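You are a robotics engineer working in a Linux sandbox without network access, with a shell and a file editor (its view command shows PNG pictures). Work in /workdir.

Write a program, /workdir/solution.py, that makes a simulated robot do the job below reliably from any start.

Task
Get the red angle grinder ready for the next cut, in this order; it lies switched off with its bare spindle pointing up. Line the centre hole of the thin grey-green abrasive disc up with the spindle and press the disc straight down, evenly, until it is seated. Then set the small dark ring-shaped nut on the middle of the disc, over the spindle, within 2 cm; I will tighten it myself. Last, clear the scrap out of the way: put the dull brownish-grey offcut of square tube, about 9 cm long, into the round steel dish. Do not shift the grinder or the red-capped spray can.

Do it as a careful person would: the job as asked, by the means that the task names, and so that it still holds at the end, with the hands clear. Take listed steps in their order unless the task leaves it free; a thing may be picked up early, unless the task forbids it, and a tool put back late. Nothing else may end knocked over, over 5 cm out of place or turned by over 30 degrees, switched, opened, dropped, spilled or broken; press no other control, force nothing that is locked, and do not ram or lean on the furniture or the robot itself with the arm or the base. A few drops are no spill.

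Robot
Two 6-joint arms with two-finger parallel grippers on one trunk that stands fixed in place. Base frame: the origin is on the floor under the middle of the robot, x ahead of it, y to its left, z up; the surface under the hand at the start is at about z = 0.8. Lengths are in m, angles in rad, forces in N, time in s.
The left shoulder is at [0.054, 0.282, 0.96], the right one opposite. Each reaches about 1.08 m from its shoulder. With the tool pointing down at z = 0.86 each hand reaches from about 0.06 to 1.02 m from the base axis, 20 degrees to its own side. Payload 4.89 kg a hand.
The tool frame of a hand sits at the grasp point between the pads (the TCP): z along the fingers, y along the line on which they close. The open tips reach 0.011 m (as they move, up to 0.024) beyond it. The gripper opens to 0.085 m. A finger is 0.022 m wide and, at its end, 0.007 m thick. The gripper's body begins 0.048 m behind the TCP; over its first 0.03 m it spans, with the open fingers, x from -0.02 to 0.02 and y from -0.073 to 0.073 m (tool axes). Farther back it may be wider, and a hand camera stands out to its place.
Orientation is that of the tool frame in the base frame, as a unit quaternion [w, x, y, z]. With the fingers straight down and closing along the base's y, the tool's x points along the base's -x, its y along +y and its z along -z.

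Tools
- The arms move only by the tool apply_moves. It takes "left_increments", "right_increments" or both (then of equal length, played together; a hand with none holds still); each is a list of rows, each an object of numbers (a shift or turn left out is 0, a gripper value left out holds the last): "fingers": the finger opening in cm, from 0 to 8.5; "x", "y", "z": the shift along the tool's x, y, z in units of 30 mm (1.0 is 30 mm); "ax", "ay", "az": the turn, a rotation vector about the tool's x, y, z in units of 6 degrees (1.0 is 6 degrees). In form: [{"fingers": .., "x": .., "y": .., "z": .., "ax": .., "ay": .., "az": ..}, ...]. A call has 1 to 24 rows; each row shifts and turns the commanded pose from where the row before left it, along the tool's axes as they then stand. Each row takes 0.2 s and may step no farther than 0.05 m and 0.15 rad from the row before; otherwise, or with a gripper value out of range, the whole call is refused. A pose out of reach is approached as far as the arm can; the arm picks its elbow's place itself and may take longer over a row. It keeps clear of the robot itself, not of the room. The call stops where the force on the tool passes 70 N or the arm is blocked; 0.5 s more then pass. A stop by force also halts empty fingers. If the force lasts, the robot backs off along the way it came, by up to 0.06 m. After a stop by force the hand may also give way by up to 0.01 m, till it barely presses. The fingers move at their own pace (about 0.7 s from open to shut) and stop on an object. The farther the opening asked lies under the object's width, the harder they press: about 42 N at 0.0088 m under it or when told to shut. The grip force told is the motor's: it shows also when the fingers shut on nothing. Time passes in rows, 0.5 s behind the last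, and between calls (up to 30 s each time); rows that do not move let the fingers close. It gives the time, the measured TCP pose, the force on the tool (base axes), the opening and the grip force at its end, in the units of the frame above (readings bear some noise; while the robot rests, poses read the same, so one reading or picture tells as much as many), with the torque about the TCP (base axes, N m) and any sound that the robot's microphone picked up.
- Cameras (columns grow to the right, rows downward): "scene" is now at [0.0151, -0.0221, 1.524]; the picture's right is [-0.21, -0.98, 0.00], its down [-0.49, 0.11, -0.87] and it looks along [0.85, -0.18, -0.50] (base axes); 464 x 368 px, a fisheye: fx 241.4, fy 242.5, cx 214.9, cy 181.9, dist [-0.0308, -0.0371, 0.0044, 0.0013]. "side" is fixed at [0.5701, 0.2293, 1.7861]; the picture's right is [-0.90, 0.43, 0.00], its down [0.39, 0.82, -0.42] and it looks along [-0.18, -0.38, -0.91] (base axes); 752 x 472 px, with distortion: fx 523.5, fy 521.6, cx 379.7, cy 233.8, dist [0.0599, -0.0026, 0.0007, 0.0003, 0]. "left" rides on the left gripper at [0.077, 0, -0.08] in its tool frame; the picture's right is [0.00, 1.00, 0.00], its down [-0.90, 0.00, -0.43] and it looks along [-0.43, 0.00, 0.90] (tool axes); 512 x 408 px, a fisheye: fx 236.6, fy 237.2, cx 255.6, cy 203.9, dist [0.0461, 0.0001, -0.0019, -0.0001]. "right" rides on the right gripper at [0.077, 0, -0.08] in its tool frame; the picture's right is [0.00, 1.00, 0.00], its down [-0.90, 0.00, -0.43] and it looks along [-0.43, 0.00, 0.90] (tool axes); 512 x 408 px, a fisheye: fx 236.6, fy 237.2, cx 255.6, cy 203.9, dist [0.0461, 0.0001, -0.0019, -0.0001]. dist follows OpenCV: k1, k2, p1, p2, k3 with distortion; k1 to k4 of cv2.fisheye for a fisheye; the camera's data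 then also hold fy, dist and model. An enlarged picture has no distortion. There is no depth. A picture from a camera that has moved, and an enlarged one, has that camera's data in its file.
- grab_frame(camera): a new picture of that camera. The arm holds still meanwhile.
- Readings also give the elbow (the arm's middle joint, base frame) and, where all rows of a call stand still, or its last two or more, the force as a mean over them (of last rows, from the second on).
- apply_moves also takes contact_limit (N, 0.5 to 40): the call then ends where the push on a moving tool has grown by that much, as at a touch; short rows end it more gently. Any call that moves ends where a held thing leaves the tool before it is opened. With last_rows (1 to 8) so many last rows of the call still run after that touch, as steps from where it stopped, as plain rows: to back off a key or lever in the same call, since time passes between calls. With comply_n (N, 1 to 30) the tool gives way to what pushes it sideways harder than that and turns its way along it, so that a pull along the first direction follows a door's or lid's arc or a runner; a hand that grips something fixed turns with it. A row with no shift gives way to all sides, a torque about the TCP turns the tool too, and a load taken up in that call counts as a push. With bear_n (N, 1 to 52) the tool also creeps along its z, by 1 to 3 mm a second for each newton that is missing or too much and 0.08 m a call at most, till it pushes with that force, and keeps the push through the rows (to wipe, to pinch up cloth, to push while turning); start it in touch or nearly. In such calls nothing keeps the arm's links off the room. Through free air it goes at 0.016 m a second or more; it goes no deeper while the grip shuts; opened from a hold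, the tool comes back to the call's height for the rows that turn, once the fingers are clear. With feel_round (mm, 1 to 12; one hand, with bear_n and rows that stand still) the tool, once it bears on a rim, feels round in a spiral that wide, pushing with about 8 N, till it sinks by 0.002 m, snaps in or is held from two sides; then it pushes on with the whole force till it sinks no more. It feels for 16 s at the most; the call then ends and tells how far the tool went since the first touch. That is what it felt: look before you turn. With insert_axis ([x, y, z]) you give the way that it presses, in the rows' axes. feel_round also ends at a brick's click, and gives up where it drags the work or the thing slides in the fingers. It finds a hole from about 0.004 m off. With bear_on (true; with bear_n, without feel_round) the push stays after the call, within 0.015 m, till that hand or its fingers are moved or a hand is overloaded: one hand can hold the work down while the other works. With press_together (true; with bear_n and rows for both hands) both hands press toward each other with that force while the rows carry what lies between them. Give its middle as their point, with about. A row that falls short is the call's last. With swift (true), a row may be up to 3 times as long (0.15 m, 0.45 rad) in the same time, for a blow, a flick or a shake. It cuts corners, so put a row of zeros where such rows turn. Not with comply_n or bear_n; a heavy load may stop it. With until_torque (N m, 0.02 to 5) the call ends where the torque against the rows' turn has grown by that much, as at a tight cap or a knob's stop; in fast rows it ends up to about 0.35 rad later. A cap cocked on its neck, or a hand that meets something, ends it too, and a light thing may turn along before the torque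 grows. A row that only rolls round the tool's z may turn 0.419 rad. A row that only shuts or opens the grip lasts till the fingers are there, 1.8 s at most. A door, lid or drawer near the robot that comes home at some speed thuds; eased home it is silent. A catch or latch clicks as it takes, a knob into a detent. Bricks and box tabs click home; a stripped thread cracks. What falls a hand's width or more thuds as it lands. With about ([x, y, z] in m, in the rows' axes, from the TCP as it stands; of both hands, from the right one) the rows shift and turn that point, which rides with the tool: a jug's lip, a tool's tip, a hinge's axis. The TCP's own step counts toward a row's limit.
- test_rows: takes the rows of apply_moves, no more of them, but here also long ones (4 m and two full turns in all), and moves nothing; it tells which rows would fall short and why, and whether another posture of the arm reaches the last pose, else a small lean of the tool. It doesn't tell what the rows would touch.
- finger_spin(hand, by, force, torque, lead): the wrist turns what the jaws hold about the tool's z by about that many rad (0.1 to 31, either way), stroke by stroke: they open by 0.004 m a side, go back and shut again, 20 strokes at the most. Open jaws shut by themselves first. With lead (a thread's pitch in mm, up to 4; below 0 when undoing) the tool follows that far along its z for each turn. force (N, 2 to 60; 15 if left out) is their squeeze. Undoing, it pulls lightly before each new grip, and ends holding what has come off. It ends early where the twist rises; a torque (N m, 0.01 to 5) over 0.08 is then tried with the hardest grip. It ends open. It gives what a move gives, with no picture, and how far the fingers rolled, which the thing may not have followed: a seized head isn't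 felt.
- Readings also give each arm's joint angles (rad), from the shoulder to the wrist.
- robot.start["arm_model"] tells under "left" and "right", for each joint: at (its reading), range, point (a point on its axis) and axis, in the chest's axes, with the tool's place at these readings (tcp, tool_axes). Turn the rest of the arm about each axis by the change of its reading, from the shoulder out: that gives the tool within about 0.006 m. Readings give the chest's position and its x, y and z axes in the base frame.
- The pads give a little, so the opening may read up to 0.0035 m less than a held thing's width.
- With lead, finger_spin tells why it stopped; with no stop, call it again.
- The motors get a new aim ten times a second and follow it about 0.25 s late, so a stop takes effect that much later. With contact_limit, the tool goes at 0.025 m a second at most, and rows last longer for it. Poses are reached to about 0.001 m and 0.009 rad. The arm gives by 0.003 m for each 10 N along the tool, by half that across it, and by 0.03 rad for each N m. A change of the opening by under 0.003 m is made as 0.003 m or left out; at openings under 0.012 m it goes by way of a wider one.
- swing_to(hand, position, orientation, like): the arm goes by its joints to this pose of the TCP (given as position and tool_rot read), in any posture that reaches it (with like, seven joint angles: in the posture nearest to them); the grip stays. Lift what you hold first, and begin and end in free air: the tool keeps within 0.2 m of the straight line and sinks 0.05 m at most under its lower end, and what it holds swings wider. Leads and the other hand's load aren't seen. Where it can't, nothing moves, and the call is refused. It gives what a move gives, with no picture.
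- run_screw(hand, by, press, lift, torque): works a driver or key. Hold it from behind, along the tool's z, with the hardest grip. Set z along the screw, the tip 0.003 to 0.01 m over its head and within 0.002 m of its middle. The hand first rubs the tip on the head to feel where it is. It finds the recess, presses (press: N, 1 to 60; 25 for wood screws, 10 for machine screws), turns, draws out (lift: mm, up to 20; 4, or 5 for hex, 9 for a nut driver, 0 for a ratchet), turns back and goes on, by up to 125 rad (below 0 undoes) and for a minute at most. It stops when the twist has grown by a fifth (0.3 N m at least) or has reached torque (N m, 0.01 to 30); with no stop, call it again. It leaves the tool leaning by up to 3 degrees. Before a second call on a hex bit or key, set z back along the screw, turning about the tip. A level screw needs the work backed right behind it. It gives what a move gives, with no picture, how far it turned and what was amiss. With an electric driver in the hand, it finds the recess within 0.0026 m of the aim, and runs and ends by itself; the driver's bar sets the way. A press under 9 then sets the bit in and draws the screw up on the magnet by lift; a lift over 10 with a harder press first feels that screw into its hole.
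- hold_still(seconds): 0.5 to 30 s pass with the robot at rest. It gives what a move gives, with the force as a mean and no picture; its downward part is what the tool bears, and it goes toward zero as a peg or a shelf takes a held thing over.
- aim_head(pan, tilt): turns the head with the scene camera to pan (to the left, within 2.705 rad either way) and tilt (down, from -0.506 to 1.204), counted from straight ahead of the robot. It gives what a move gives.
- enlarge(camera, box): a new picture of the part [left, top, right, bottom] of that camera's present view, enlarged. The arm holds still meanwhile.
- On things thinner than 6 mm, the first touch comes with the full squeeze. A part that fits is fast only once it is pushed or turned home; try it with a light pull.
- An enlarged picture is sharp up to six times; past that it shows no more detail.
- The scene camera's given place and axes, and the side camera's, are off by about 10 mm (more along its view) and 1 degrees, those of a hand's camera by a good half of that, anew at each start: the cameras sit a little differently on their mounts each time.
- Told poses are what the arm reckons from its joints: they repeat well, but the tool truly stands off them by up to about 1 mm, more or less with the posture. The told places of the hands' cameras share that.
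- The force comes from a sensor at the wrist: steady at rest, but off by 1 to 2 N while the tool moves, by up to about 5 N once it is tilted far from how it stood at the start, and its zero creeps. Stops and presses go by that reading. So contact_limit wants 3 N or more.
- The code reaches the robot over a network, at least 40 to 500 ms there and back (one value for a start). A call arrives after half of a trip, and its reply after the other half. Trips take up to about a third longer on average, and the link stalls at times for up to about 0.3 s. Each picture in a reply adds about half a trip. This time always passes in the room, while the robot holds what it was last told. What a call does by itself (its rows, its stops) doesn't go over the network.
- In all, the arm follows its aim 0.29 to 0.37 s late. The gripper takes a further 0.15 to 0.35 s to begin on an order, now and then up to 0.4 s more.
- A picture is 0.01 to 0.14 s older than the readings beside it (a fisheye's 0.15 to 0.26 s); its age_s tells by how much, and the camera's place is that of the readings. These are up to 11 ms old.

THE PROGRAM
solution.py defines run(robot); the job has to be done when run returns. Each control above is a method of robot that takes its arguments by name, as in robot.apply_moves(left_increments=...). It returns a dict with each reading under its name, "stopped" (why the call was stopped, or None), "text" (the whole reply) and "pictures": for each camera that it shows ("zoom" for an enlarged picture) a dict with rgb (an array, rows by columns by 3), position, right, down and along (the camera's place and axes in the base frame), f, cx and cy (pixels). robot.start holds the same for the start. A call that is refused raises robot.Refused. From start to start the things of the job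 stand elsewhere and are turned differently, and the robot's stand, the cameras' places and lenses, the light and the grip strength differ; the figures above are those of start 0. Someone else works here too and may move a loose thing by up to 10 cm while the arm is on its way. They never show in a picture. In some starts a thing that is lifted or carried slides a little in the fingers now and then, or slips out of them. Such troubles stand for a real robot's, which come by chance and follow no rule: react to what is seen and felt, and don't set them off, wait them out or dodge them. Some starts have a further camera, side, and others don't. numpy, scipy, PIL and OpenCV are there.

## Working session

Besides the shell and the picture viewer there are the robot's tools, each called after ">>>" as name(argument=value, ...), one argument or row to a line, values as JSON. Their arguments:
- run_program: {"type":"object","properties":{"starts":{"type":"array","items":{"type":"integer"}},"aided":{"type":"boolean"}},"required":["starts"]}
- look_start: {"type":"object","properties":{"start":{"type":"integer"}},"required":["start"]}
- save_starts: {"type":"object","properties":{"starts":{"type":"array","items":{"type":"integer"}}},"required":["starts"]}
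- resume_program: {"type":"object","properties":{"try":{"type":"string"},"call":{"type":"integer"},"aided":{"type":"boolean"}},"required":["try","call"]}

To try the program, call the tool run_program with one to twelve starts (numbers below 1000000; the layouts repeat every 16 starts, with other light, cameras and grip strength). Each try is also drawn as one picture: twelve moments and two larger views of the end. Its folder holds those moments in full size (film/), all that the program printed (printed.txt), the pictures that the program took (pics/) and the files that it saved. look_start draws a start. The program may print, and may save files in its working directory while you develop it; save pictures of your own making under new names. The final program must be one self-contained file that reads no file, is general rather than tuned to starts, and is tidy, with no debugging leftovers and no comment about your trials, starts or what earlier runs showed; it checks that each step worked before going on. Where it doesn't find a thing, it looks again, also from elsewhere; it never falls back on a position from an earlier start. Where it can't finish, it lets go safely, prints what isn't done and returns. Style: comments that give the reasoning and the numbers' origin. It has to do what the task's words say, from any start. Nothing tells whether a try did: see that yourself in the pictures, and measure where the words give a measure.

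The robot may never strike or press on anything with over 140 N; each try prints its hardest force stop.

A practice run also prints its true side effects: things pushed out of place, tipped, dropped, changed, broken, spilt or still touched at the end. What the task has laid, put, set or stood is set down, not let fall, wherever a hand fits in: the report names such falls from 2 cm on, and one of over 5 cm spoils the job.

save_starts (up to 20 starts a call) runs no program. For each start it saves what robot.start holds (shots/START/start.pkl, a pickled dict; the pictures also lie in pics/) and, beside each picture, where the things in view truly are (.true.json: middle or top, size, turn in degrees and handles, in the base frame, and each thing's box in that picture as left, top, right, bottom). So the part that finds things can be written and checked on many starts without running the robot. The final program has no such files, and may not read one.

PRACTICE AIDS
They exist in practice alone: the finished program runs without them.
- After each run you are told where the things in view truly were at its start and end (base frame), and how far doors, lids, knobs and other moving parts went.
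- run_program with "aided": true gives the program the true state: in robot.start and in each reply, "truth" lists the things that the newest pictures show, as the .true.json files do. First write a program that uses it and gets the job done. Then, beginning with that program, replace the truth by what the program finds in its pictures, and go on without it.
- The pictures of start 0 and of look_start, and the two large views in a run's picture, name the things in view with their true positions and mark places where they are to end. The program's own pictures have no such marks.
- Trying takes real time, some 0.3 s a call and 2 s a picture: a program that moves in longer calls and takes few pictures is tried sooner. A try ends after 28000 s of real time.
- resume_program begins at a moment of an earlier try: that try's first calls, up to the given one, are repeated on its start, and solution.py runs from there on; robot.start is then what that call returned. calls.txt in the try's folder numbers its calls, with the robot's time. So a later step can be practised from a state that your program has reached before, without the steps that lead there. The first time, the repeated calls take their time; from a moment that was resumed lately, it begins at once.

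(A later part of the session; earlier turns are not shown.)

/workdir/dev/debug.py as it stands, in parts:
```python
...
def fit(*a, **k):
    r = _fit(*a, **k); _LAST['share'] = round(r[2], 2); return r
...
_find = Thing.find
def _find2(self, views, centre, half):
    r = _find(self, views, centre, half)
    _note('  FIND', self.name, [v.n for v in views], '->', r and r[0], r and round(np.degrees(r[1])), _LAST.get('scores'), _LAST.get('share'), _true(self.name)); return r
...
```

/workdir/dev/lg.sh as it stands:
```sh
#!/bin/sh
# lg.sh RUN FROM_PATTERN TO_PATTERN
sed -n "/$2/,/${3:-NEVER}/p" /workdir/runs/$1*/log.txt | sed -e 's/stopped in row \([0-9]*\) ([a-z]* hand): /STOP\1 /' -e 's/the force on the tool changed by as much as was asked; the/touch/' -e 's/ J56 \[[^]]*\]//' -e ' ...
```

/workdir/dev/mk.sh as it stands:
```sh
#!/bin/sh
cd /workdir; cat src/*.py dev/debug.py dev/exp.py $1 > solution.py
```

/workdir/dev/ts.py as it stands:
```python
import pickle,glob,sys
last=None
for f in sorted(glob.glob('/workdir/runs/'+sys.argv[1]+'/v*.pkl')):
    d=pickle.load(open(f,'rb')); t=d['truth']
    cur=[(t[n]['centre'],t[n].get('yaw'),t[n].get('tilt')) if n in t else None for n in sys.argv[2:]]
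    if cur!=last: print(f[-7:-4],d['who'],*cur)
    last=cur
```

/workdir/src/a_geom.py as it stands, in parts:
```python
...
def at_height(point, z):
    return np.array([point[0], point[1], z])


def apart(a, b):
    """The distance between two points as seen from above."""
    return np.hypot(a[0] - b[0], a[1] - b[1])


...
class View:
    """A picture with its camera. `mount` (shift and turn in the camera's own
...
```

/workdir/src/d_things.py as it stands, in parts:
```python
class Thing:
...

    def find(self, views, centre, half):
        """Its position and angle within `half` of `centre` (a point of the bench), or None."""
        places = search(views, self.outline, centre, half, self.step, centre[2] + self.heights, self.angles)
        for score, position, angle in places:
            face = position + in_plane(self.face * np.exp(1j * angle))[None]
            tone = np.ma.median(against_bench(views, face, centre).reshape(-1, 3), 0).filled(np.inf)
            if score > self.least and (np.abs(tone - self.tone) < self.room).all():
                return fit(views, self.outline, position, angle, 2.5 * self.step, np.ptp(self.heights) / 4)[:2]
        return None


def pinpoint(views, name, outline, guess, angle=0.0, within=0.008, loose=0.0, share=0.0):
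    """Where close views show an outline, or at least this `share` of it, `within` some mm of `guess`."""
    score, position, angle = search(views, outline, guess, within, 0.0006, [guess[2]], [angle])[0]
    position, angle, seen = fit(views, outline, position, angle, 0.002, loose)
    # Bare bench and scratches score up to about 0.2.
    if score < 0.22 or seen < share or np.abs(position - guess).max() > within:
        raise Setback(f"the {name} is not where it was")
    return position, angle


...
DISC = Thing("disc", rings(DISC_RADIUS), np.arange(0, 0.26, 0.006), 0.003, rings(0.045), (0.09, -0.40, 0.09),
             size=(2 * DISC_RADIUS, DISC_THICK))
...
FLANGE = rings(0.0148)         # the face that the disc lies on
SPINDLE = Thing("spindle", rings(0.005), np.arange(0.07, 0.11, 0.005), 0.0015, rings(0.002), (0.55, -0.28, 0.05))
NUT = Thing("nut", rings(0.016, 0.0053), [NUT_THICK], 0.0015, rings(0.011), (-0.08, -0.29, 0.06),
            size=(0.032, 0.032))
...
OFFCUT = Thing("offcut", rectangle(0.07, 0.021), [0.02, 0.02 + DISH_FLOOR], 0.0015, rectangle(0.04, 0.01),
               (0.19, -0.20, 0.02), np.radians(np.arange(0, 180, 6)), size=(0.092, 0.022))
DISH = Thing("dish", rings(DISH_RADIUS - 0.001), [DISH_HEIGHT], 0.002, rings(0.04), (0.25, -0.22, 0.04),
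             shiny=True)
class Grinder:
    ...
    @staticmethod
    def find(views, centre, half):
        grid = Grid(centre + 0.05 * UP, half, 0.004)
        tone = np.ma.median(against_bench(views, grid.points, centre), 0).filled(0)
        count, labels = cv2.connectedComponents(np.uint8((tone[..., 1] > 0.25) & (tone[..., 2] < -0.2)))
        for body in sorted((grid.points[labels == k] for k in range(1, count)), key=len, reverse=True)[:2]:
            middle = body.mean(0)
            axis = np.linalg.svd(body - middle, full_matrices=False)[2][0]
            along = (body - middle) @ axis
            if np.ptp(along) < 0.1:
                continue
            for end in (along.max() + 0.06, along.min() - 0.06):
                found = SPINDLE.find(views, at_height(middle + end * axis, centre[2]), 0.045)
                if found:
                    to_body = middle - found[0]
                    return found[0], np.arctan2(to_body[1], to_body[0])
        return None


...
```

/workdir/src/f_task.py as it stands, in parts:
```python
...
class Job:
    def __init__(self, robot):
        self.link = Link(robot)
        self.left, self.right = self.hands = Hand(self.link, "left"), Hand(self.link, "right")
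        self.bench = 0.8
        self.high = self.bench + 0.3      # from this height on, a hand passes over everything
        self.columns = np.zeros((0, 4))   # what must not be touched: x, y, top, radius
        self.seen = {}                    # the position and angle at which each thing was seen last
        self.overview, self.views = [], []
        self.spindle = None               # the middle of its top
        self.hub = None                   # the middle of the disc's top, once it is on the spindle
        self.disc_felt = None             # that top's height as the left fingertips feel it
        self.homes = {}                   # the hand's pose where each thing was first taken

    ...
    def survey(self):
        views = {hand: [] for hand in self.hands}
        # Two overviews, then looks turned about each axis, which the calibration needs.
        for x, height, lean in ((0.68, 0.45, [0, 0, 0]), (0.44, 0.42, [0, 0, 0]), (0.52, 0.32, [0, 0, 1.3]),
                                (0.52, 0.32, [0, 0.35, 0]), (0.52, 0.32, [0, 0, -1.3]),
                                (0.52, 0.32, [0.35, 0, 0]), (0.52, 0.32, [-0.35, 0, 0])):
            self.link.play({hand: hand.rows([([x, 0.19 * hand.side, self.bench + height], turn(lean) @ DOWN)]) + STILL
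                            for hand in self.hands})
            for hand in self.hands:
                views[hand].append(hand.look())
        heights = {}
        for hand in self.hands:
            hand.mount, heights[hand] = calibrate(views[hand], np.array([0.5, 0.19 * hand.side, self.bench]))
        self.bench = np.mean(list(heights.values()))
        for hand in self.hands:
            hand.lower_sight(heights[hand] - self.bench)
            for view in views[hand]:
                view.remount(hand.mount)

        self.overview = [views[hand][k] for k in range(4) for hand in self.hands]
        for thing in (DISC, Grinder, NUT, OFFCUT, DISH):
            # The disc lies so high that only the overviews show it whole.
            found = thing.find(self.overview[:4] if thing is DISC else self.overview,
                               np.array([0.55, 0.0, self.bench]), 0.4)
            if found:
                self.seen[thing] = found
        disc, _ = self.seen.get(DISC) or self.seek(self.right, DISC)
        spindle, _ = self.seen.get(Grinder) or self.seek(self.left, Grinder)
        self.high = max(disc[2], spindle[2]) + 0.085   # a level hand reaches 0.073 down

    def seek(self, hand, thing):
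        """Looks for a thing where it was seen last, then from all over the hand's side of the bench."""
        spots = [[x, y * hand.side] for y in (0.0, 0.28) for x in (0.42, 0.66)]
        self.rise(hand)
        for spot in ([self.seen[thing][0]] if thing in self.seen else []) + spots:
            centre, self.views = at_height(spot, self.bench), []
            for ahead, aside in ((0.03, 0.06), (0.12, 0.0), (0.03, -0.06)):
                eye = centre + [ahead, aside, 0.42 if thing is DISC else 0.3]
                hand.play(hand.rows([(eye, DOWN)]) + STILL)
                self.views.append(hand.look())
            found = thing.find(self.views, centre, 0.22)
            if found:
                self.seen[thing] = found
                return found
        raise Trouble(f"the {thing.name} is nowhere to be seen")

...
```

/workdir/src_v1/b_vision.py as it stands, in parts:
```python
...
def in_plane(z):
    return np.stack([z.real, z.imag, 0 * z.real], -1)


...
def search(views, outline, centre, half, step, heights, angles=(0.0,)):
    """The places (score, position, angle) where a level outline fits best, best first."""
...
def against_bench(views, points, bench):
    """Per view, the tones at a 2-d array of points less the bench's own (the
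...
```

>>> run_program(
  starts=[0,5,8,11],
  aided=true,
)

```text
start 0: the program ran to its end; ended at 1092 s after 637 calls; force stops 0; side effects: square was pushed out of place; earth clamp was pushed out of place; angle iron was pushed out of place; earth cable was pushed out of place; picture: runs/030_start0/film.png
truly, at the start (base frame, m): grinder spindle middle [0.492, 0.175, 0.875], turned to -0.0 degrees (shut 0.0, open 360.0); knurled flange nut middle [0.55, 0.04, 0.804], turned 90.0 degrees; spare abrasive disc middle [0.67, -0.1, 1.0], turned 90.0 degrees; dull tube offcut middle [0.4, -0.014, 0.81], turned 90.0 degrees; steel parts dish middle [0.371, -0.288, 0.821], turned -87.0 degrees; lid middle [0.67, -0.1, 0.973], turned 90.0 degrees; marked wedge middle [0.665, 0.319, 0.838], turned 152.0 degrees; spindle lock button middle [0.524, 0.173, 0.842], slid to -0.0 (shut 0.0, open 0.004); welded chair frame middle [0.726, 0.276, 0.813], turned 138.0 degrees; tape measure middle [0.521, -0.218, 0.818], turned 113.0 degrees; spray can middle [0.67, -0.1, 0.889], turned 90.0 degrees; tape hook middle [0.568, -0.244, 0.818], slid to -0.0 (shut 0.0, open 1.0); grinder switch middle [0.394, 0.213, 0.83], slid to 0.0 (shut 0.0, open 0.013); angle grinder middle [0.371, 0.181, 0.834], turned -3.0 degrees; earth clamp middle [0.727, -0.385, 0.909], turned 96.0 degrees; earth clamp lever middle [0.733, -0.433, 0.926], turned to -0.3 degrees (shut -4.0, open 36.0)
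truly, at the end (base frame, m): grinder spindle middle [0.492, 0.173, 0.875], turned to -30.3 degrees (shut 0.0, open 360.0); knurled flange nut middle [0.492, 0.173, 0.882], turned -40.0 degrees; spare abrasive disc middle [0.492, 0.173, 0.877], turned 95.0 degrees; dull tube offcut middle [0.415, -0.243, 0.811], turned 154.0 degrees; steel parts dish middle [0.368, -0.309, 0.821], turned -90.0 degrees; earth clamp lever middle [0.656, -0.249, 0.912], turned to -0.3 degrees (shut -4.0, open 36.0); earth clamp middle [0.664, -0.21, 0.881], turned 78.0 degrees; lid middle [0.666, -0.09, 0.974], turned 91.0 degrees; spindle lock button middle [0.524, 0.173, 0.842], slid to -0.0 (shut 0.0, open 0.004); tape lock middle [0.546, -0.223, 0.818], slid to 0.0 (shut 0.0, open 0.012); marked wedge middle [0.665, 0.319, 0.838], turned 152.0 degrees; tape hook middle [0.586, -0.219, 0.818], slid to -0.0 (shut 0.0, open 1.0); tape measure middle [0.543, -0.188, 0.818], turned 106.0 degrees; grinder switch middle [0.394, 0.212, 0.832], slid to -0.0 (shut 0.0, open 0.013); rusty angle iron middle [0.649, -0.324, 0.832], turned 168.0 degrees; angle grinder middle [0.371, 0.179, 0.834], turned -2.0 degrees
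truly, parts that move: grinder spindle turns from 0 (shut) to 360 (open) degrees: -0 at the start, -30.3 to 0.1 on the way, -30.3 at the end; spindle lock button slides from 0 (shut) to 4 (open) mm: -0 at the start, -0 to -0 on the way, -0 at the end; tape hook slides from 0 (shut) to 1000 (open) mm: -0 at the start, -0 to -0 on the way, -0 at the end; grinder switch slides from 0 (shut) to 13 (open) mm: 0 at the start, 0 to 0 on the way, -0 at the end; earth clamp lever turns from -4 (shut) to 36 (open) degrees: -0.3 at the start, -0.3 to -0.3 on the way, -0.3 at the end; tape lock slides from 0 (shut) to 12 (open) mm: 0 at the start, 0 to 0 on the way, 0 at the end; mains switch turns from 0 (shut) to 90 (open) degrees: 90 at the start, 90 to 90 on the way, 90 at the end; long tube tail turns from -30 (shut) to 90 (open) degrees: -0 at the start, -0 to -0 on the way, -0 at the end
INJ r 0.051 d -0 dz 0.020 TRUE [0.519, 0.115, 0.804] 180
Trying again: the nut is not where it was.
INJ r 0.045 d -161 dz 0.020 TRUE [0.465, 0.211, 0.881] 179
INJ r 0.018 d 64 dz 0.020 TRUE [0.494, 0.175, 0.89] 148
Trying again: the left hand did not get where it should (stopped in row 2 (left hand): the force on the tool changed by as much as was asked; the commanded pose now lies on the row's line, as far along as the tool got).
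Trying again: the left hand did not get where it should (stopped in row 3 (left hand): the force on the tool changed by as much as was asked; the commanded pose now lies on the row's line, as far along as the tool got).
INJ offcut r 0.125 TRUE [0.375, -0.153, 0.81] 0 TRUE [0.371, -0.288, 0.821] 0
INJ offcut r 0.017 TRUE [0.376, -0.288, 0.824] 0 TRUE [0.371, -0.288, 0.821] 0
INJ offcut r 0.095 TRUE [0.413, -0.175, 0.811] 90 TRUE [0.371, -0.288, 0.821] 0
Trying again: the offcut has slipped out of the fingers.
Trying again: the fingers met something beside the offcut.
Trying again: the fingers met something beside the offcut.
Trying again: the offcut is not where it was.
Trying again: the fingers met something beside the offcut.
Trying again: the fingers met something beside the offcut.
Trying again: the offcut is not where it was.
Trying again: the offcut is not where it was.
Trying again: the fingers met something beside the offcut.
Trying again: the fingers met something beside the offcut.
Trying again: the fingers met something beside the offcut.
Giving up: it went wrong time after time. Not done: putting the offcut into the dish.

start 5: the program ran to its end; ended at 255 s after 133 calls; force stops 0; side effects: disc nut tipped; disc nut was dropped, not set down; knurled flange nut was let fall 9 cm into its place; picture: runs/030_start5/film.png
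truly, at the start (base frame, m): grinder spindle middle [0.542, 0.176, 0.875], turned to -0.0 degrees (shut 0.0, open 360.0); knurled flange nut middle [0.6, 0.04, 0.804], turned 90.0 degrees; spare abrasive disc middle [0.72, -0.1, 1.0], turned 90.0 degrees; dull tube offcut middle [0.45, -0.014, 0.81], turned 90.0 degrees; steel parts dish middle [0.43, -0.2, 0.821], turned 90.0 degrees; spindle lock button middle [0.574, 0.173, 0.842], slid to -0.0 (shut 0.0, open 0.004); grinder switch middle [0.444, 0.214, 0.83], slid to 0.0 (shut 0.0, open 0.013); angle grinder middle [0.421, 0.181, 0.834], turned -3.0 degrees; lid middle [0.72, -0.1, 0.973], turned 90.0 degrees; marked wedge middle [0.715, 0.32, 0.838], turned 152.0 degrees; tape measure middle [0.571, -0.218, 0.818], turned 113.0 degrees
truly, at the end (base frame, m): grinder spindle middle [0.542, 0.176, 0.875], turned to -0.6 degrees (shut 0.0, open 360.0); knurled flange nut middle [0.548, 0.132, 0.816], turned 140.0 degrees; spare abrasive disc middle [0.542, 0.176, 0.877], turned 132.0 degrees; dull tube offcut middle [0.45, -0.014, 0.81], turned 90.0 degrees; steel parts dish middle [0.43, -0.2, 0.821], turned 90.0 degrees; spindle lock button middle [0.574, 0.173, 0.842], slid to -0.0 (shut 0.0, open 0.004); tape lock middle [0.579, -0.252, 0.818], slid to 0.0 (shut 0.0, open 0.012); grinder switch middle [0.444, 0.214, 0.83], slid to -0.0 (shut 0.0, open 0.013); tape measure middle [0.571, -0.218, 0.818], turned 113.0 degrees; lid middle [0.72, -0.1, 0.973], turned 90.0 degrees; angle grinder middle [0.421, 0.181, 0.834], turned -3.0 degrees; tape hook middle [0.618, -0.244, 0.818], slid to -0.0 (shut 0.0, open 1.0); marked wedge middle [0.715, 0.32, 0.838], turned 152.0 degrees; earth clamp middle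 [0.778, -0.385, 0.909], turned 96.0 degrees; earth clamp lever middle [0.783, -0.432, 0.926], turned to -0.3 degrees (shut -4.0, open 36.0); combination square middle [0.466, -0.46, 0.809], turned 164.0 degrees
truly, parts that move: grinder spindle turns from 0 (shut) to 360 (open) degrees: -0 at the start, -0.6 to -0 on the way, -0.6 at the end; spindle lock button slides from 0 (shut) to 4 (open) mm: -0 at the start, -0 to -0 on the way, -0 at the end; grinder switch slides from 0 (shut) to 13 (open) mm: 0 at the start, 0 to 0 on the way, -0 at the end; earth clamp lever turns from -4 (shut) to 36 (open) degrees: -0.3 at the start, -0.3 to -0.3 on the way, -0.3 at the end; tape hook slides from 0 (shut) to 1000 (open) mm: -0 at the start, -0 to -0 on the way, -0 at the end; tape lock slides from 0 (shut) to 12 (open) mm: 0 at the start, 0 to 0 on the way, 0 at the end; mains switch turns from 0 (shut) to 90 (open) degrees: 90 at the start, 90 to 90 on the way, 90 at the end; long tube tail turns from -30 (shut) to 90 (open) degrees: -0 at the start, -0 to -0 on the way, -0 at the end
INJ r 0.058 d 5 dz 0.020 TRUE [0.548, 0.132, 0.816] 90
Giving up: the nut is nowhere to be seen. Not done: setting the nut on the disc, putting the offcut into the dish.

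start 8: the program ran to its end; ended at 665 s after 342 calls; force stops 0; side effects: disc nut was dropped, not set down; knurled flange nut was let fall 8 cm into its place; dull tube offcut was let fall 4 cm into its place; picture: runs/030_start8/film.png
truly, at the start (base frame, m): grinder spindle middle [0.542, 0.176, 0.875], turned to -0.0 degrees (shut 0.0, open 360.0); knurled flange nut middle [0.6, 0.04, 0.804], turned 90.0 degrees; spare abrasive disc middle [0.72, -0.1, 1.0], turned 90.0 degrees; dull tube offcut middle [0.45, -0.014, 0.81], turned 90.0 degrees; steel parts dish middle [0.43, -0.2, 0.821], turned 90.0 degrees; spindle lock button middle [0.574, 0.173, 0.842], slid to -0.0 (shut 0.0, open 0.004); grinder switch middle [0.444, 0.214, 0.83], slid to 0.0 (shut 0.0, open 0.013); angle grinder middle [0.421, 0.181, 0.834], turned -3.0 degrees; lid middle [0.72, -0.1, 0.973], turned 90.0 degrees; marked wedge middle [0.715, 0.32, 0.838], turned 152.0 degrees; tape measure middle [0.571, -0.218, 0.818], turned 113.0 degrees
truly, at the end (base frame, m): grinder spindle middle [0.542, 0.173, 0.875], turned to -2.3 degrees (shut 0.0, open 360.0); knurled flange nut middle [0.542, 0.172, 0.882], turned -118.0 degrees; spare abrasive disc middle [0.542, 0.173, 0.877], turned 130.0 degrees; dull tube offcut middle [0.43, -0.205, 0.824], turned 69.0 degrees; steel parts dish middle [0.43, -0.2, 0.821], turned 90.0 degrees; grinder switch middle [0.444, 0.212, 0.832], slid to -0.0 (shut 0.0, open 0.013); tape lock middle [0.579, -0.252, 0.818], slid to 0.0 (shut 0.0, open 0.012); spindle lock button middle [0.574, 0.172, 0.842], slid to -0.0 (shut 0.0, open 0.004); tape measure middle [0.571, -0.218, 0.818], turned 113.0 degrees;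 lid middle [0.72, -0.1, 0.973], turned 90.0 degrees; angle grinder middle [0.421, 0.18, 0.834], turned -3.0 degrees; marked wedge middle [0.715, 0.32, 0.838], turned 152.0 degrees; earth clamp middle [0.778, -0.385, 0.909], turned 96.0 degrees; earth clamp lever middle [0.783, -0.432, 0.926], turned to -0.3 degrees (shut -4.0, open 36.0); combination square middle [0.466, -0.46, 0.809], turned 164.0 degrees; rule lock nut middle [0.474, -0.487, 0.812], turned to 0.0 degrees (shut 0.0, open 120.0)
truly, parts that move: grinder spindle turns from 0 (shut) to 360 (open) degrees: -0 at the start, -2.5 to -0 on the way, -2.3 at the end; spindle lock button slides from 0 (shut) to 4 (open) mm: -0 at the start, -0 to -0 on the way, -0 at the end; grinder switch slides from 0 (shut) to 13 (open) mm: 0 at the start, 0 to 0 on the way, -0 at the end; earth clamp lever turns from -4 (shut) to 36 (open) degrees: -0.3 at the start, -0.3 to -0.3 on the way, -0.3 at the end; tape hook slides from 0 (shut) to 1000 (open) mm: -0 at the start, -0 to -0 on the way, -0 at the end; tape lock slides from 0 (shut) to 12 (open) mm: 0 at the start, 0 to 0 on the way, 0 at the end; mains switch turns from 0 (shut) to 90 (open) degrees: 90 at the start, 90 to 90 on the way, 90 at the end; long tube tail turns from -30 (shut) to 90 (open) degrees: -0 at the start, -0 to -0 on the way, -0 at the end
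INJ r 0.055 d -7 dz 0.020 TRUE [0.554, 0.129, 0.804] 0
INJ r 0.028 d -30 dz 0.020 TRUE [0.539, 0.142, 0.881] 2
INJ r 0.012 d 30 dz 0.020 TRUE [0.663, 0.041, 0.804] 180
INJ offcut r 0.106 TRUE [0.446, -0.065, 0.81] 180 TRUE [0.43, -0.2, 0.821] 0
INJ offcut r 0.023 TRUE [0.438, -0.17, 0.829] 174 TRUE [0.43, -0.2, 0.821] 0
INJ offcut r 0.070 TRUE [0.442, -0.167, 0.829] 173 TRUE [0.43, -0.2, 0.821] 0
The disc is seated, the nut lies loose on it, and the offcut is in the dish.

start 11: the program ran to its end; ended at 848 s after 449 calls; force stops 0; side effects: none; picture: runs/030_start11/film.png
truly, at the start (base frame, m): grinder spindle middle [0.492, 0.175, 0.875], turned to -0.0 degrees (shut 0.0, open 360.0); knurled flange nut middle [0.55, 0.04, 0.804], turned 90.0 degrees; spare abrasive disc middle [0.67, -0.1, 1.0], turned 90.0 degrees; dull tube offcut middle [0.4, -0.014, 0.81], turned 90.0 degrees; steel parts dish middle [0.38, -0.2, 0.821], turned 90.0 degrees; lid middle [0.67, -0.1, 0.973], turned 90.0 degrees; spray can middle [0.67, -0.1, 0.889], turned 90.0 degrees; tape measure middle [0.521, -0.218, 0.818], turned 113.0 degrees; wrist strap middle [0.494, -0.106, 0.803]; earth clamp middle [0.727, -0.385, 0.909], turned 96.0 degrees; marked wedge middle [0.665, 0.319, 0.838], turned 152.0 degrees; earth clamp lever middle [0.733, -0.433, 0.926], turned to -0.3 degrees (shut -4.0, open 36.0); grinder switch middle [0.394, 0.213, 0.83], slid to 0.0 (shut 0.0, open 0.013); angle grinder middle [0.371, 0.181, 0.834], turned -3.0 degrees; welded chair frame middle [0.726, 0.276, 0.813], turned 138.0 degrees; combination square middle [0.416, -0.46, 0.809], turned 164.0 degrees
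truly, at the end (base frame, m): grinder spindle middle [0.492, 0.173, 0.875], turned to -15.3 degrees (shut 0.0, open 360.0); knurled flange nut middle [0.492, 0.172, 0.882], turned -155.0 degrees; spare abrasive disc middle [0.492, 0.173, 0.877], turned 115.0 degrees; dull tube offcut middle [0.379, -0.201, 0.824], turned 35.0 degrees; steel parts dish middle [0.38, -0.2, 0.821], turned 90.0 degrees; lid middle [0.67, -0.1, 0.973], turned 90.0 degrees; tape lock middle [0.529, -0.253, 0.818], slid to 0.0 (shut 0.0, open 0.012); earth clamp middle [0.727, -0.385, 0.909], turned 96.0 degrees; tape hook middle [0.568, -0.244, 0.818], slid to -0.0 (shut 0.0, open 1.0); tape measure middle [0.521, -0.218, 0.818], turned 113.0 degrees; marked wedge middle [0.665, 0.319, 0.838], turned 152.0 degrees; earth clamp lever middle [0.733, -0.433, 0.926], turned to -0.3 degrees (shut -4.0, open 36.0); grinder switch middle [0.394, 0.212, 0.832], slid to -0.0 (shut 0.0, open 0.013); angle grinder middle [0.371, 0.18, 0.834], turned -3.0 degrees; spray can middle [0.67, -0.1, 0.889], turned 90.0 degrees; combination square middle [0.416, -0.46, 0.809], turned 164.0 degrees
truly, parts that move: grinder spindle turns from 0 (shut) to 360 (open) degrees: -0 at the start, -15.8 to -0 on the way, -15.3 at the end; earth clamp lever turns from -4 (shut) to 36 (open) degrees: -0.3 at the start, -0.3 to -0.3 on the way, -0.3 at the end; grinder switch slides from 0 (shut) to 13 (open) mm: 0 at the start, 0 to 0 on the way, -0 at the end; spindle lock button slides from 0 (shut) to 4 (open) mm: -0 at the start, -0 to -0 on the way, -0 at the end; tape lock slides from 0 (shut) to 12 (open) mm: 0 at the start, 0 to 0 on the way, 0 at the end; tape hook slides from 0 (shut) to 1000 (open) mm: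 -0 at the start, -0 to -0 on the way, -0 at the end; mains switch turns from 0 (shut) to 90 (open) degrees: 90 at the start, 90 to 90 on the way, 90 at the end; long tube tail turns from -30 (shut) to 90 (open) degrees: -0 at the start, -0 to -0 on the way, -0 at the end
Trying again: the nut has slipped out of the fingers.
Trying again: the nut is not where it was.
INJ r 0.022 d -33 dz 0.020 TRUE [0.489, 0.149, 0.881] 2
INJ r 0.005 d 34 dz 0.020 TRUE [0.526, 0.155, 0.881] 178
Trying again: the nut has slipped out of the fingers.
Trying again: the fingers did not get hold of the nut.
INJ offcut r 0.110 TRUE [0.403, -0.079, 0.81] 0 TRUE [0.38, -0.2, 0.821] 0
INJ offcut r 0.028 TRUE [0.397, -0.214, 0.825] 90 TRUE [0.38, -0.2, 0.821] 0
INJ offcut r 0.042 TRUE [0.393, -0.168, 0.829] 173 TRUE [0.38, -0.2, 0.821] 0
Trying again: the fingers met something beside the offcut.
The disc is seated, the nut lies loose on it, and the offcut is in the dish.
```

```bash
cd /workdir; python3 dev/ts.py 030_start0 'earth clamp' 'tape measure' 'steel parts dish' | sed -e 's/None//g' | cut -c1-170 | head -30; sh dev/lg.sh 030_start0 'INJ offcut r 0.095' | grep -v -e seek: | head -40
```

```text
000 survey:618 ([0.727, -0.385, 0.909], 96.0, 0)  ([0.371, -0.288, 0.821], -87.0, 0)
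002 survey:618 ([0.727, -0.385, 0.909], 96.0, 0) ([0.521, -0.218, 0.818], 113.0, 0) ([0.371, -0.288, 0.821], -87.0, 0)
107 clear_offcut:1010 ([0.727, -0.385, 0.909], 96.0, 0) ([0.536, -0.192, 0.818], 107.0, 0) ([0.372, -0.287, 0.821], -88.0, 0)
108 seek:648 ([0.727, -0.385, 0.909], 96.0, 0) ([0.543, -0.188, 0.818], 106.0, 0) ([0.362, -0.309, 0.821], -95.0, 0)
109 seek:648 ([0.665, -0.21, 0.882], 78.0, 19) ([0.543, -0.188, 0.818], 106.0, 0) ([0.362, -0.309, 0.821], -95.0, 0)
176 seek:648 ([0.665, -0.21, 0.882], 78.0, 19) ([0.543, -0.188, 0.818], 106.0, 0) ([0.365, -0.309, 0.821], -93.0, 0)
184 seek:648 ([0.665, -0.21, 0.882], 78.0, 19) ([0.543, -0.188, 0.818], 106.0, 0) ([0.367, -0.309, 0.821], -91.0, 0)
185 seek:648 ([0.664, -0.21, 0.881], 78.0, 19) ([0.543, -0.188, 0.818], 106.0, 0) ([0.367, -0.309, 0.821], -91.0, 0)
INJ offcut r 0.095 TRUE [0.413 -0.175 0.811] 90 TRUE [0.371 -0.288 0.821] 0
!! TROUBLE _travel2:1196 injected
#371 672.1 withdraw:1032 R n1 [0.3793 -0.1906 1.025] F [0.8 -0.4 -1.1] op 0.04 
#372 674.0 travel:690 L n6 [0.5198 0.3 1.114] F [-0.8 0.4 0.3] op 0.0403 
#373 675.5 rise:680 R n4 [0.3787 -0.1905 1.0837] F [0.4 -0.3 -0.7] op 0.04 
#374 679.5 travel:690 R n16 [0.5203 -0.2997 1.1141] F [0.5 -0.1 -0.6] op 0.04 
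 FIND dish [99 100 101] -> [ 0.3713 -0.2866 0.8415] -11 [0.62 0.17 0.16] 0.41 TRUE [0.371 -0.288 0.821] 0
 FIND offcut [102 103 104] -> [ 0.3219 -0.4864 0.823 ] 164 [0.66 0.54 0.54] 0.44 TRUE [0.413 -0.175 0.811] 90
#387 694.0 pick:742 R n1 [0.405 -0.3554 1.0989] F [1.0 -0.4 -0.4] op 0.036 
#388 697.2 travel:690 R n12 [0.3109 -0.4833 0.9278] F [0.8 -0.1 -0.5] op 0.036 
 PIN pick:749 offcut [105] -> [ 0.3199 -0.4934 0.823 ] 164 [0.37] 0.72 TRUE [0.413 -0.175 0.811] 90
#390 701.1 pick:750 R n15 [0.3098 -0.4907 0.8662] F [0.6 -0.3 -0.3] op 0.036 cl7 
 PIN pick:749 offcut [106] -> [ 0.3211 -0.4939 0.823 ] 164 [0.49] 0.76 TRUE [0.413 -0.175 0.811] 90
#392 703.1 pick:750 R n5 [0.3117 -0.4913 0.8551] F [0.8 -0.8 -0.4] op 0.036 cl7 
#393 708.6 pick:753 R n24 [0.3117 -0.4915 0.8313] F [0.9 -0.3 -0.4] op 0.036 cl3 
#394 711.4 pick:753 R n13 [0.3113 -0.4914 0.8225] F [0.9 -0.6 -0.4] op 0.036 cl3 STOP11 touch 
#395 712.8 pick:764 R n3 [0.3111 -0.4911 0.8237] F [0.8 -0.5 -0.5] op 0.036 
#396 714.1 pick:765 R n1 [0.3113 -0.4907 0.8234] F [0.4 -0.6 0.5] op 0.0248 
#397 717.6 travel:690 R n14 [0.3701 -0.2862 0.9067] F [-3.3 -3.6 -0.7] op 0.0248 
 PIN clear_offcut:1010 dish [107] -> [ 0.3722 -0.2862 0.8415] 0 [0.42] 0.53 TRUE [0.372 -0.287 0.821] 0
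#399 719.5 clear_offcut:1011 R n5 [0.3723 -0.2861 0.8866] F [-2.6 -2.2 3.0] op 0.0248 
#400 720.6 clear_offcut:1014 R n24 [0.3723 -0.2857 0.8872] F [-3.7 -1.8 1.7] op 0.0248 cl3 STOP2 touch 
#401 722.7 rise:680 R n7 [0.3728 -0.2867 1.083] F [3.6 -2.5 -7.1] op 0.0248 
#402 728.9 put_back:773 R n24 [0.4014 -0.0093 0.9061] F [-1.7 3.2 7.8] op 0.0229 
#403 730.0 put_back:773 R n5 [0.4019 -0.0109 0.8455] F [0.5 -0.7 -0.3] op 0.0127 STOP4 the held thing left the tool; the commanded pose is now the 
!! TROUBLE put_back:773 the offcut has slipped out of the fingers
#404 731.5 withdraw:1032 R n1 [0.4018 -0.0109 0.8455] F [0.4 -0.5 -0.6] op 0.0409 
#405 733.5 travel:690 L n6 [0.52 0.3 1.1139] F [-0.9 0.7 0.2] op 0.0403 
#406 735.8 rise:680 R n8 [0.402 -0.011 1.0841] F [0.7 -0.3 -0.9] op 0.0409 
#407 739.7 travel:690 R n16 [0.5195 -0.2996 1.115] F [0.8 -0.1 -0.7] op 0.0409 
 FIND dish [108 109 110] -> [ 0.3626 -0.3072 0.8379] 11 [0.57 0.26 0.24] 0.44 TRUE [0.362 -0.309 0.821] 0
 FIND offcut [111 112 113] -> None None [0.61 0.44 0.44] 0.44 TRUE [0.414 -0.246 0.811] 90
 FIND offcut [114 115 116] -> [0.3822 0.1996 0.8286] -2 [0.54 0.52 0.52] 0.39 TRUE [0.414 -0.246 0.811] 90
#426 763.8 pick:742 R n1 [0.4496 -0.0598 1.0961] F [0.6 -0.3 -0.5] op 0.0369 
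#427 767.7 travel:690 R n16 [0.3938 0.1989 0.9326] F [0.5 -0.2 -0.6] op 0.0369 
 PIN pick:749 offcut [117] -> [0.3797 0.1961 0.8286] -2 [0.49] 0.64 TRUE [0.414 -0.246 0.811] 90
#429 771.1 pick:750 R n15 [0.3904 0.1961 0.8843] F [1.4 -0.4 0.6] op 0.0369 cl7 STOP13 touch 
!! TROUBLE pick:758 the fingers met something beside the offcut
#430 772.6 withdraw:1032 R n1 [0.3904 0.1961 0.8843] F [0.7 -0.3 -0.5] op 0.0409 
#431 774.5 travel:690 L n6 [0.5202 0.3 1.1137] F [-0.8 0.2 0.0] op 0.0403 
```

```bash
cd /workdir; cat > dev/tone.py <<'EOF'
import re,glob,sys,pickle,numpy as np
np.set_printoptions(precision=2,suppress=True,linewidth=200)
exec(''.join(open(f'/workdir/src/{n}').read() for n in ('a_geom.py','b_vision.py','c_cal.py','d_things.py')))
TH={'disc':DISC,'nut':NUT,'offcut':OFFCUT,'dish':DISH,'spindle':SPINDLE}
def load(d,ns):
    cal=[np.array(m.split(','),float) for m in re.findall(r'CAL \(array\(\[(.*?)\]',open(d+'/log.txt').read())]
    vs=[]
    for n in ns:
        p=pickle.load(open(f'{d}/v{n:03d}.pkl','rb'))
        m=p['mount'] if n>=14 else cal[n%2]
        vs.append(View(p['picture'],m))
    return vs
def finds(pat):
    for d in sorted(glob.glob('/workdir/runs/'+pat)):
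        for l in open(d+'/log.txt'):
            m=re.match(r'  FIND (\w+) \[(.*?)\] -> (None|\[.*?\]) (\S+) \[(.*?)\] \S+ TRUE (\[.*?\]) (.*)',l)
            if m: yield d,m[1],[int(x) for x in m[2].split(',')],None if m[3]=='None' else np.array(m[3][1:-1].split(),float),m[4],np.array(eval(m[6])),m[7]
if __name__=='__main__':
    import collections; D=collections.defaultdict(list)
    for pat in sys.argv[1:]:
      for d,name,ns,pos,ang,true,tilt in finds(pat):
        th=TH[name]; vs=load(d,ns)
        if name=='spindle' and pos is None: continue
        ok=pos is not None and apart(pos,true)<0.02
        if not ok:
            top={'nut':0.004,'offcut':0.01,'dish':0.021}.get(name,0)
            sc,pos,a=search(vs,th.outline,true,0.012,th.step,[true[2]+top],th.angles)[0]
        else: sc,_,a=search(vs,th.outline,pos,0.003,th.step,[pos[2]],[np.radians(float(ang))])[0]
        face=pos+in_plane(th.face*np.exp(1j*a))[None]
        c=at_height(pos if len(ns)==3 else [0.55,0],0.8)
        tone=np.ma.median(against_bench(vs,face,c).reshape(-1,3),0).filled(np.inf)
        if ok: D[name,len(ns)>3].append([sc,*(tone-th.tone)])
        else: print('MISS',d[-12:],name,ns[0],true,tilt,np.array([sc,*(tone-th.tone)]))
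    for k,v in sorted(D.items()):
        v=np.array(v); print(k,len(v),'min',v.min(0),'med',np.median(v,0),'max',v.max(0),'room',TH[k[0]].room)
EOF
timeout 550 python3 dev/tone.py '02[45789]*' '030*' 2>&1 | cut -c1-170 | awk '!/MISS/ || !s[$2 $3 $5]++'
```

```text
MISS s/024_start1 dish 78 [ 0.38 -0.25  0.82] 0 [ 0.6   0.34  0.13 -0.01]
MISS s/024_start3 dish 49 [ 0.38 -0.2   0.82] 0 [ 0.66  0.24  0.13 -0.02]
MISS s/028_start0 nut 63 [0.54 0.17 0.8 ] 180 [ 0.25 -0.03 -0.11  0.03]
MISS s/029_start8 nut 37 [0.53 0.13 0.8 ] 180 [ 0.04 -0.11  0.33 -0.07]
MISS s/029_start8 offcut 93 [ 0.42 -0.2   0.82] 0 [ 0.71 -0.04  0.13 -0.01]
MISS s/030_start0 offcut 102 [ 0.41 -0.17  0.81] 90 [ 0.67 -0.08  0.1  -0.01]
MISS /030_start11 offcut 114 [ 0.39 -0.17  0.83] 173 [ 0.47 -0.05  0.11 -0.01]
MISS s/030_start5 nut 33 [0.55 0.13 0.82] 90 [ 0.12 -0.43  0.18 -0.04]
('disc', True) 31 min [ 0.58 -0.08 -0.03 -0.  ] med [ 0.64 -0.05 -0.   -0.  ] max [ 0.73 -0.02  0.01  0.01] room [0.45, 0.12, 0.05]
('dish', False) 63 min [ 0.49  0.08  0.06 -0.02] med [ 0.59  0.26  0.11 -0.02] max [ 0.67  0.42  0.15 -0.01] room [inf, 0.3, 0.15]
('dish', True) 31 min [ 0.53 -0.14 -0.02 -0.01] med [ 0.56 -0.07 -0.01 -0.  ] max [ 0.61 -0.01  0.02  0.  ] room [inf, 0.3, 0.15]
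('nut', False) 85 min [ 0.34 -0.37 -0.07 -0.01] med [ 0.58  0.02 -0.04  0.  ] max [ 0.64  0.11 -0.    0.02] room [0.45, 0.12, 0.05]
('nut', True) 31 min [ 0.39 -0.01 -0.02 -0.01] med [ 0.46 -0.   -0.01 -0.  ] max [0.52 0.03 0.01 0.  ] room [0.45, 0.12, 0.05]
('offcut', False) 50 min [ 0.46 -0.24  0.06 -0.01] med [ 0.71 -0.02  0.09 -0.01] max [ 0.77  0.02  0.12 -0.  ] room [0.45, 0.12, 0.05]
('offcut', True) 31 min [ 0.67 -0.   -0.02 -0.01] med [ 0.71  0.01 -0.01 -0.  ] max [0.78 0.02 0.01 0.  ] room [0.45, 0.12, 0.05]
('spindle', True) 31 min [ 0.42 -0.33 -0.05  0.  ] med [ 0.49 -0.23 -0.02  0.01] max [ 0.57 -0.09 -0.    0.01] room [0.45, 0.12, 0.05]
```

```bash
cd /workdir; python3 - <<'EOF'
def sub(path, old, new, count=1):
    s=open(path).read()
    assert s.count(old)>=1, (path, old)
    assert s.count(old)==1 or count!=1, (path, old, s.count(old))
    open(path,'w').write(s.replace(old,new))
def cut(path, a, b, new):
    s=open(path).read(); i=s.index(a); j=s.index(b,i); open(path,'w').write(s[:i]+new+s[j:])
e='src/e_robot.py'; f='src/f_task.py'; d='src/d_things.py'
cut(d,'    def find(self, views','def pinpoint(','''    def matches(self, views, centre, half):
        """The places (score, position, angle) that have its outline and its tone, best first."""
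        places = search(views, self.outline, centre, half, self.step, centre[2] + self.heights, self.angles)
        for score, position, angle in places:
            face = position + in_plane(self.face * np.exp(1j * angle))[None]
            tone = np.ma.median(against_bench(views, face, centre).reshape(-1, 3), 0).filled(np.inf)
            if score > self.least and (np.abs(tone - self.tone) < self.room).all():
                yield score, position, angle

    def find(self, views, centre, half, earlier=(), then=None):
        """Its position and angle within `half` of `centre` (a point of the bench), or None.
        If `earlier` views showed it at `then`, any other match that they show is a look-alike."""
        for score, position, angle in self.matches(views, centre, half):
            if then is not None and apart(position, then) > 0.03:
                if search(earlier, self.outline, position, 0.004, self.step, [position[2]], [angle])[0][0] > 0.6 * score:
                    continue
            return fit(views, self.outline, position, angle, 2.5 * self.step, np.ptp(self.heights) / 4)[:2]
        return None


''')
sub(d,'(0.19, -0.20, 0.02)','(0.15, -0.15, 0.015)')
sub(d,'(-0.08, -0.29, 0.06)','(-0.15, -0.32, 0.06)')
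sub(d,'(0.55, -0.28, 0.05)','(0.35, -0.30, 0.06)')
sub(d,'(0.25, -0.22, 0.04)','(0.35, -0.16, 0.03)')
sub(d,'''    def find(views, centre, half):
''','''    def find(views, centre, half, earlier=(), then=None):
''')
sub(f,'''                self.seen[thing] = found
        disc, _ =''','''                self.seen[thing], self.first[thing] = found, found[0]
        disc, _ =''')
sub(f,'''            found = thing.find(self.views, centre, 0.22)''','''            found = thing.find(self.views, centre, 0.22, self.overview, self.first.get(thing))''')
sub(f,'''        self.overview, self.views = [], []
''','''        self.first = {}                   # where the overview showed each thing
        self.overview, self.views = [], []
''')
sub('dev/debug.py','''def _find2(self, views, centre, half):
    r = _find(self, views, centre, half)''','''def _find2(self, views, centre, half, *a):
    r = _find(self, views, centre, half, *a)''')
EOF
grep -hE "(pick|take_disc):[0-9]+ [LR] n1 " runs/02[5789]*/log.txt runs/030*/log.txt | sed -e 's/.* op \([0-9.]*\) .*/\1/' | awk '{printf "%.4f\n",$1}' | awk '$1<0.035 && ($1<0.019 || $1>0.0205 || 1)' | sort | uniq -c | awk '{printf "%s:%s ",$2,$1}'; echo
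cat > dev/fp.py <<'EOF'
import sys; sys.argv=sys.argv; exec(open('/workdir/dev/tone.py').read().split("if __name__")[0])
from multiprocessing import Pool
def work(d):
    out=[]; first={}; ov=None
    for _,name,ns,pos,ang,true,tilt in finds(d.split('/')[-1]):
        if name not in('offcut','nut','dish'): continue
        th=TH[name]; vs=load(d,ns)
        if len(ns)>3:
            ov=vs; first[name]=pos; c=np.array([0.55,0,0.8]); half=0.4
        else:
            p=pickle.load(open(f'{d}/v{ns[1]:03d}.pkl','rb'))['tool'][0]; c=np.array([p[0]-0.12,p[1],0.8]); half=0.22
        row=[]
        for sc,p,a in th.matches(vs,c,half):
            real=apart(p,true)<(0.045 if name=='offcut' else 0.01)
            e=search(ov,th.outline,p,0.004,th.step,[p[2]],[a])[0][0]
            row.append((real,sc,e/sc if len(ns)==3 and apart(p,first[name])>0.03 else -1,p))
        out.append((d[-11:],name,ns[0],len(ns),tilt,row))
    return out
ds=sorted(sum((glob.glob('/workdir/runs/'+p) for p in sys.argv[1:]),[]))
with Pool(4) as P: R=sum(P.map(work,ds),[])
pickle.dump(R,open('/tmp/fp.pkl','wb'))
for name in('offcut','nut','dish'):
    for sv in (True,False):
        rr=[r for r in R if r[1]==name and (r[3]>3)==sv]
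        T=[max((x for x in r[5] if x[0]),key=lambda x:x[1],default=None) for r in rr]
        F=[x for r in rr for x in r[5] if not x[0]]
        print(name,'survey' if sv else 'seek',len(rr),'missed',sum(t is None for t in T),'true score min',np.sort([t[1] for t in T if t])[:3],'true ratio max',np.sort([t[2] for t in T if t])[-3:],
              '| false',len(F),'score max',np.sort([x[1] for x in F])[-3:],'ratio min',np.sort([x[2] for x in F])[:6])
EOF
nproc; timeout 570 python3 dev/fp.py '02[5789]*' '030*'
```

```text
0.0020:3 0.0021:1 0.0023:7 0.0024:8 0.0025:8 0.0194:2 0.0195:3 0.0196:3 0.0199:3 0.0200:8 0.0202:1 0.0203:3 0.0204:2 0.0205:3 0.0219:1 0.0220:19 0.0221:11 0.0238:1 0.0248:1 0.0311:1 0.0312:4 0.0313:2 0.0315:2 0.0316:8 0.0317:9 0.0318:1 0.0319:14 0.0320:28 0.0321:5 
2
offcut survey 27 missed 0 true score min [0.77 0.78 0.79] true ratio max [-1 -1 -1] | false 10 score max [0.4  0.4  0.41] ratio min [-1 -1 -1 -1 -1 -1]
offcut seek 59 missed 10 true score min [0.53 0.53 0.54] true ratio max [0.19 0.2  0.28] | false 328 score max [0.61 0.65 0.67] ratio min [-0.09 -0.09 -0.07 -0.05 -0.04 -0.03]
nut survey 27 missed 0 true score min [0.79 0.79 0.79] true ratio max [-1 -1 -1] | false 0 score max [] ratio min []
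nut seek 101 missed 24 true score min [0.46 0.6  0.65] true ratio max [0.06 0.07 0.08] | false 1 score max [0.83] ratio min [0.01]
dish survey 27 missed 0 true score min [0.59 0.61 0.61] true ratio max [-1 -1 -1] | false 0 score max [] ratio min []
dish seek 55 missed 0 true score min [0.59 0.6  0.61] true ratio max [-1 -1 -1] | false 0 score max [] ratio min []
```

```bash
cd /workdir; python3 - <<'EOF'
import pickle,numpy as np
np.set_printoptions(precision=3,suppress=True)
R=pickle.load(open('/tmp/fp.pkl','rb'))
for r in R:
    if r[3]>3: continue
    acc=[x for x in r[5] if x[2]<0.6]
    if acc and not acc[0][0]: print('WRONG',r[:5],[(round(x[1],2),round(x[2],2),x[3]) for x in acc[:2]])
print()
F=[(round(x[1],2),round(x[2],2),tuple(np.round(x[3][:2],2).tolist()),r[0],r[2]) for r in R if r[1]=='offcut' and r[3]==3 for x in r[5] if not x[0] and x[2]<0.6]
print(len(F)); 
for f in sorted(F,reverse=True)[:25]: print(*f)
print([(r[0],r[2],r[4]) for r in R if r[1]=='offcut' and not any(x[0] for x in r[5])])
EOF
```

```text
WRONG ('/029_start8', 'nut', 37, 3, '180') [(np.float64(0.83), np.float64(0.01), array([0.533, 0.081, 0.807]))]
WRONG ('/030_start0', 'offcut', 111, 3, '90') [(np.float64(0.39), np.float64(0.19), array([ 0.306, -0.268,  0.82 ])), (np.float64(0.37), np.float64(0.32), array([ 0.44 , -0.285,  0.82 ]))]
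WRONG ('/030_start0', 'offcut', 114, 3, '90') [(np.float64(0.48), np.float64(0.13), array([ 0.327, -0.22 ,  0.834])), (np.float64(0.38), np.float64(0.31), array([ 0.263, -0.204,  0.834]))]
WRONG ('/030_start0', 'offcut', 121, 3, '90') [(np.float64(0.67), np.float64(0.32), array([0.383, 0.179, 0.834])), (np.float64(0.42), np.float64(0.31), array([ 0.216, -0.021,  0.834]))]
WRONG ('/030_start0', 'offcut', 129, 3, '90') [(np.float64(0.58), np.float64(0.37), array([0.383, 0.179, 0.834]))]
WRONG ('/030_start0', 'offcut', 136, 3, '90') [(np.float64(0.57), np.float64(0.37), array([0.387, 0.191, 0.834]))]
WRONG ('/030_start0', 'offcut', 139, 3, '90') [(np.float64(0.51), np.float64(0.58), array([0.38 , 0.198, 0.834])), (np.float64(0.48), np.float64(0.13), array([ 0.327, -0.221,  0.834]))]
WRONG ('/030_start0', 'offcut', 146, 3, '90') [(np.float64(0.65), np.float64(0.32), array([0.383, 0.178, 0.834])), (np.float64(0.38), np.float64(0.39), array([ 0.216, -0.02 ,  0.834]))]
WRONG ('/030_start0', 'offcut', 154, 3, '90') [(np.float64(0.6), np.float64(0.37), array([0.382, 0.179, 0.834])), (np.float64(0.39), np.float64(0.5), array([ 0.211, -0.034,  0.82 ]))]
WRONG ('/030_start0', 'offcut', 161, 3, '90') [(np.float64(0.34), np.float64(0.12), array([ 0.418, -0.176,  0.82 ]))]
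WRONG ('/030_start0', 'offcut', 164, 3, '90') [(np.float64(0.47), np.float64(0.13), array([ 0.326, -0.221,  0.834])), (np.float64(0.36), np.float64(0.39), array([ 0.263, -0.221,  0.834]))]

267
0.67 0.32 (0.38, 0.18) /030_start0 121
0.65 0.32 (0.38, 0.18) /030_start0 146
0.61 0.52 (0.21, -0.18) 029_start10 85
0.61 0.44 (0.21, -0.1) 029_start10 85
0.6 0.37 (0.38, 0.18) /030_start0 154
0.59 0.49 (0.21, -0.16) 025_start14 50
0.59 0.4 (0.21, 0.12) 029_start10 85
0.58 0.4 (0.21, -0.13) 029_start10 85
0.58 0.37 (0.38, 0.18) /030_start0 129
0.58 0.33 (0.21, 0.08) 029_start10 85
0.57 0.37 (0.39, 0.19) /030_start0 136
0.56 0.46 (0.21, 0.12) 025_start14 50
0.56 0.45 (0.21, 0.08) 025_start14 50
0.56 0.44 (0.21, -0.2) 029_start10 85
0.55 0.47 (0.21, -0.08) 025_start14 50
0.55 0.44 (0.21, -0.16) 029_start10 67
0.54 0.39 (0.21, 0.09) 029_start10 76
0.54 0.29 (0.21, 0.14) 029_start10 76
0.54 0.27 (0.21, 0.14) 025_start12 46
0.53 0.47 (0.21, -0.16) 025_start10 47
0.53 0.45 (0.21, -0.16) 029_start10 76
0.53 0.24 (0.21, 0.16) 029_start10 67
0.53 0.11 (0.33, -0.21) /030_start0 179
0.53 0.11 (0.33, -0.21) /030_start0 171
0.52 0.44 (0.21, 0.13) 029_start10 67
[('/030_start0', 111, '90'), ('/030_start0', 114, '90'), ('/030_start0', 121, '90'), ('/030_start0', 129, '90'), ('/030_start0', 136, '90'), ('/030_start0', 139, '90'), ('/030_start0', 146, '90'), ('/030_start0', 154, '90'), ('/030_start0', 161, '90'), ('/030_start0', 164, '90')]
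```

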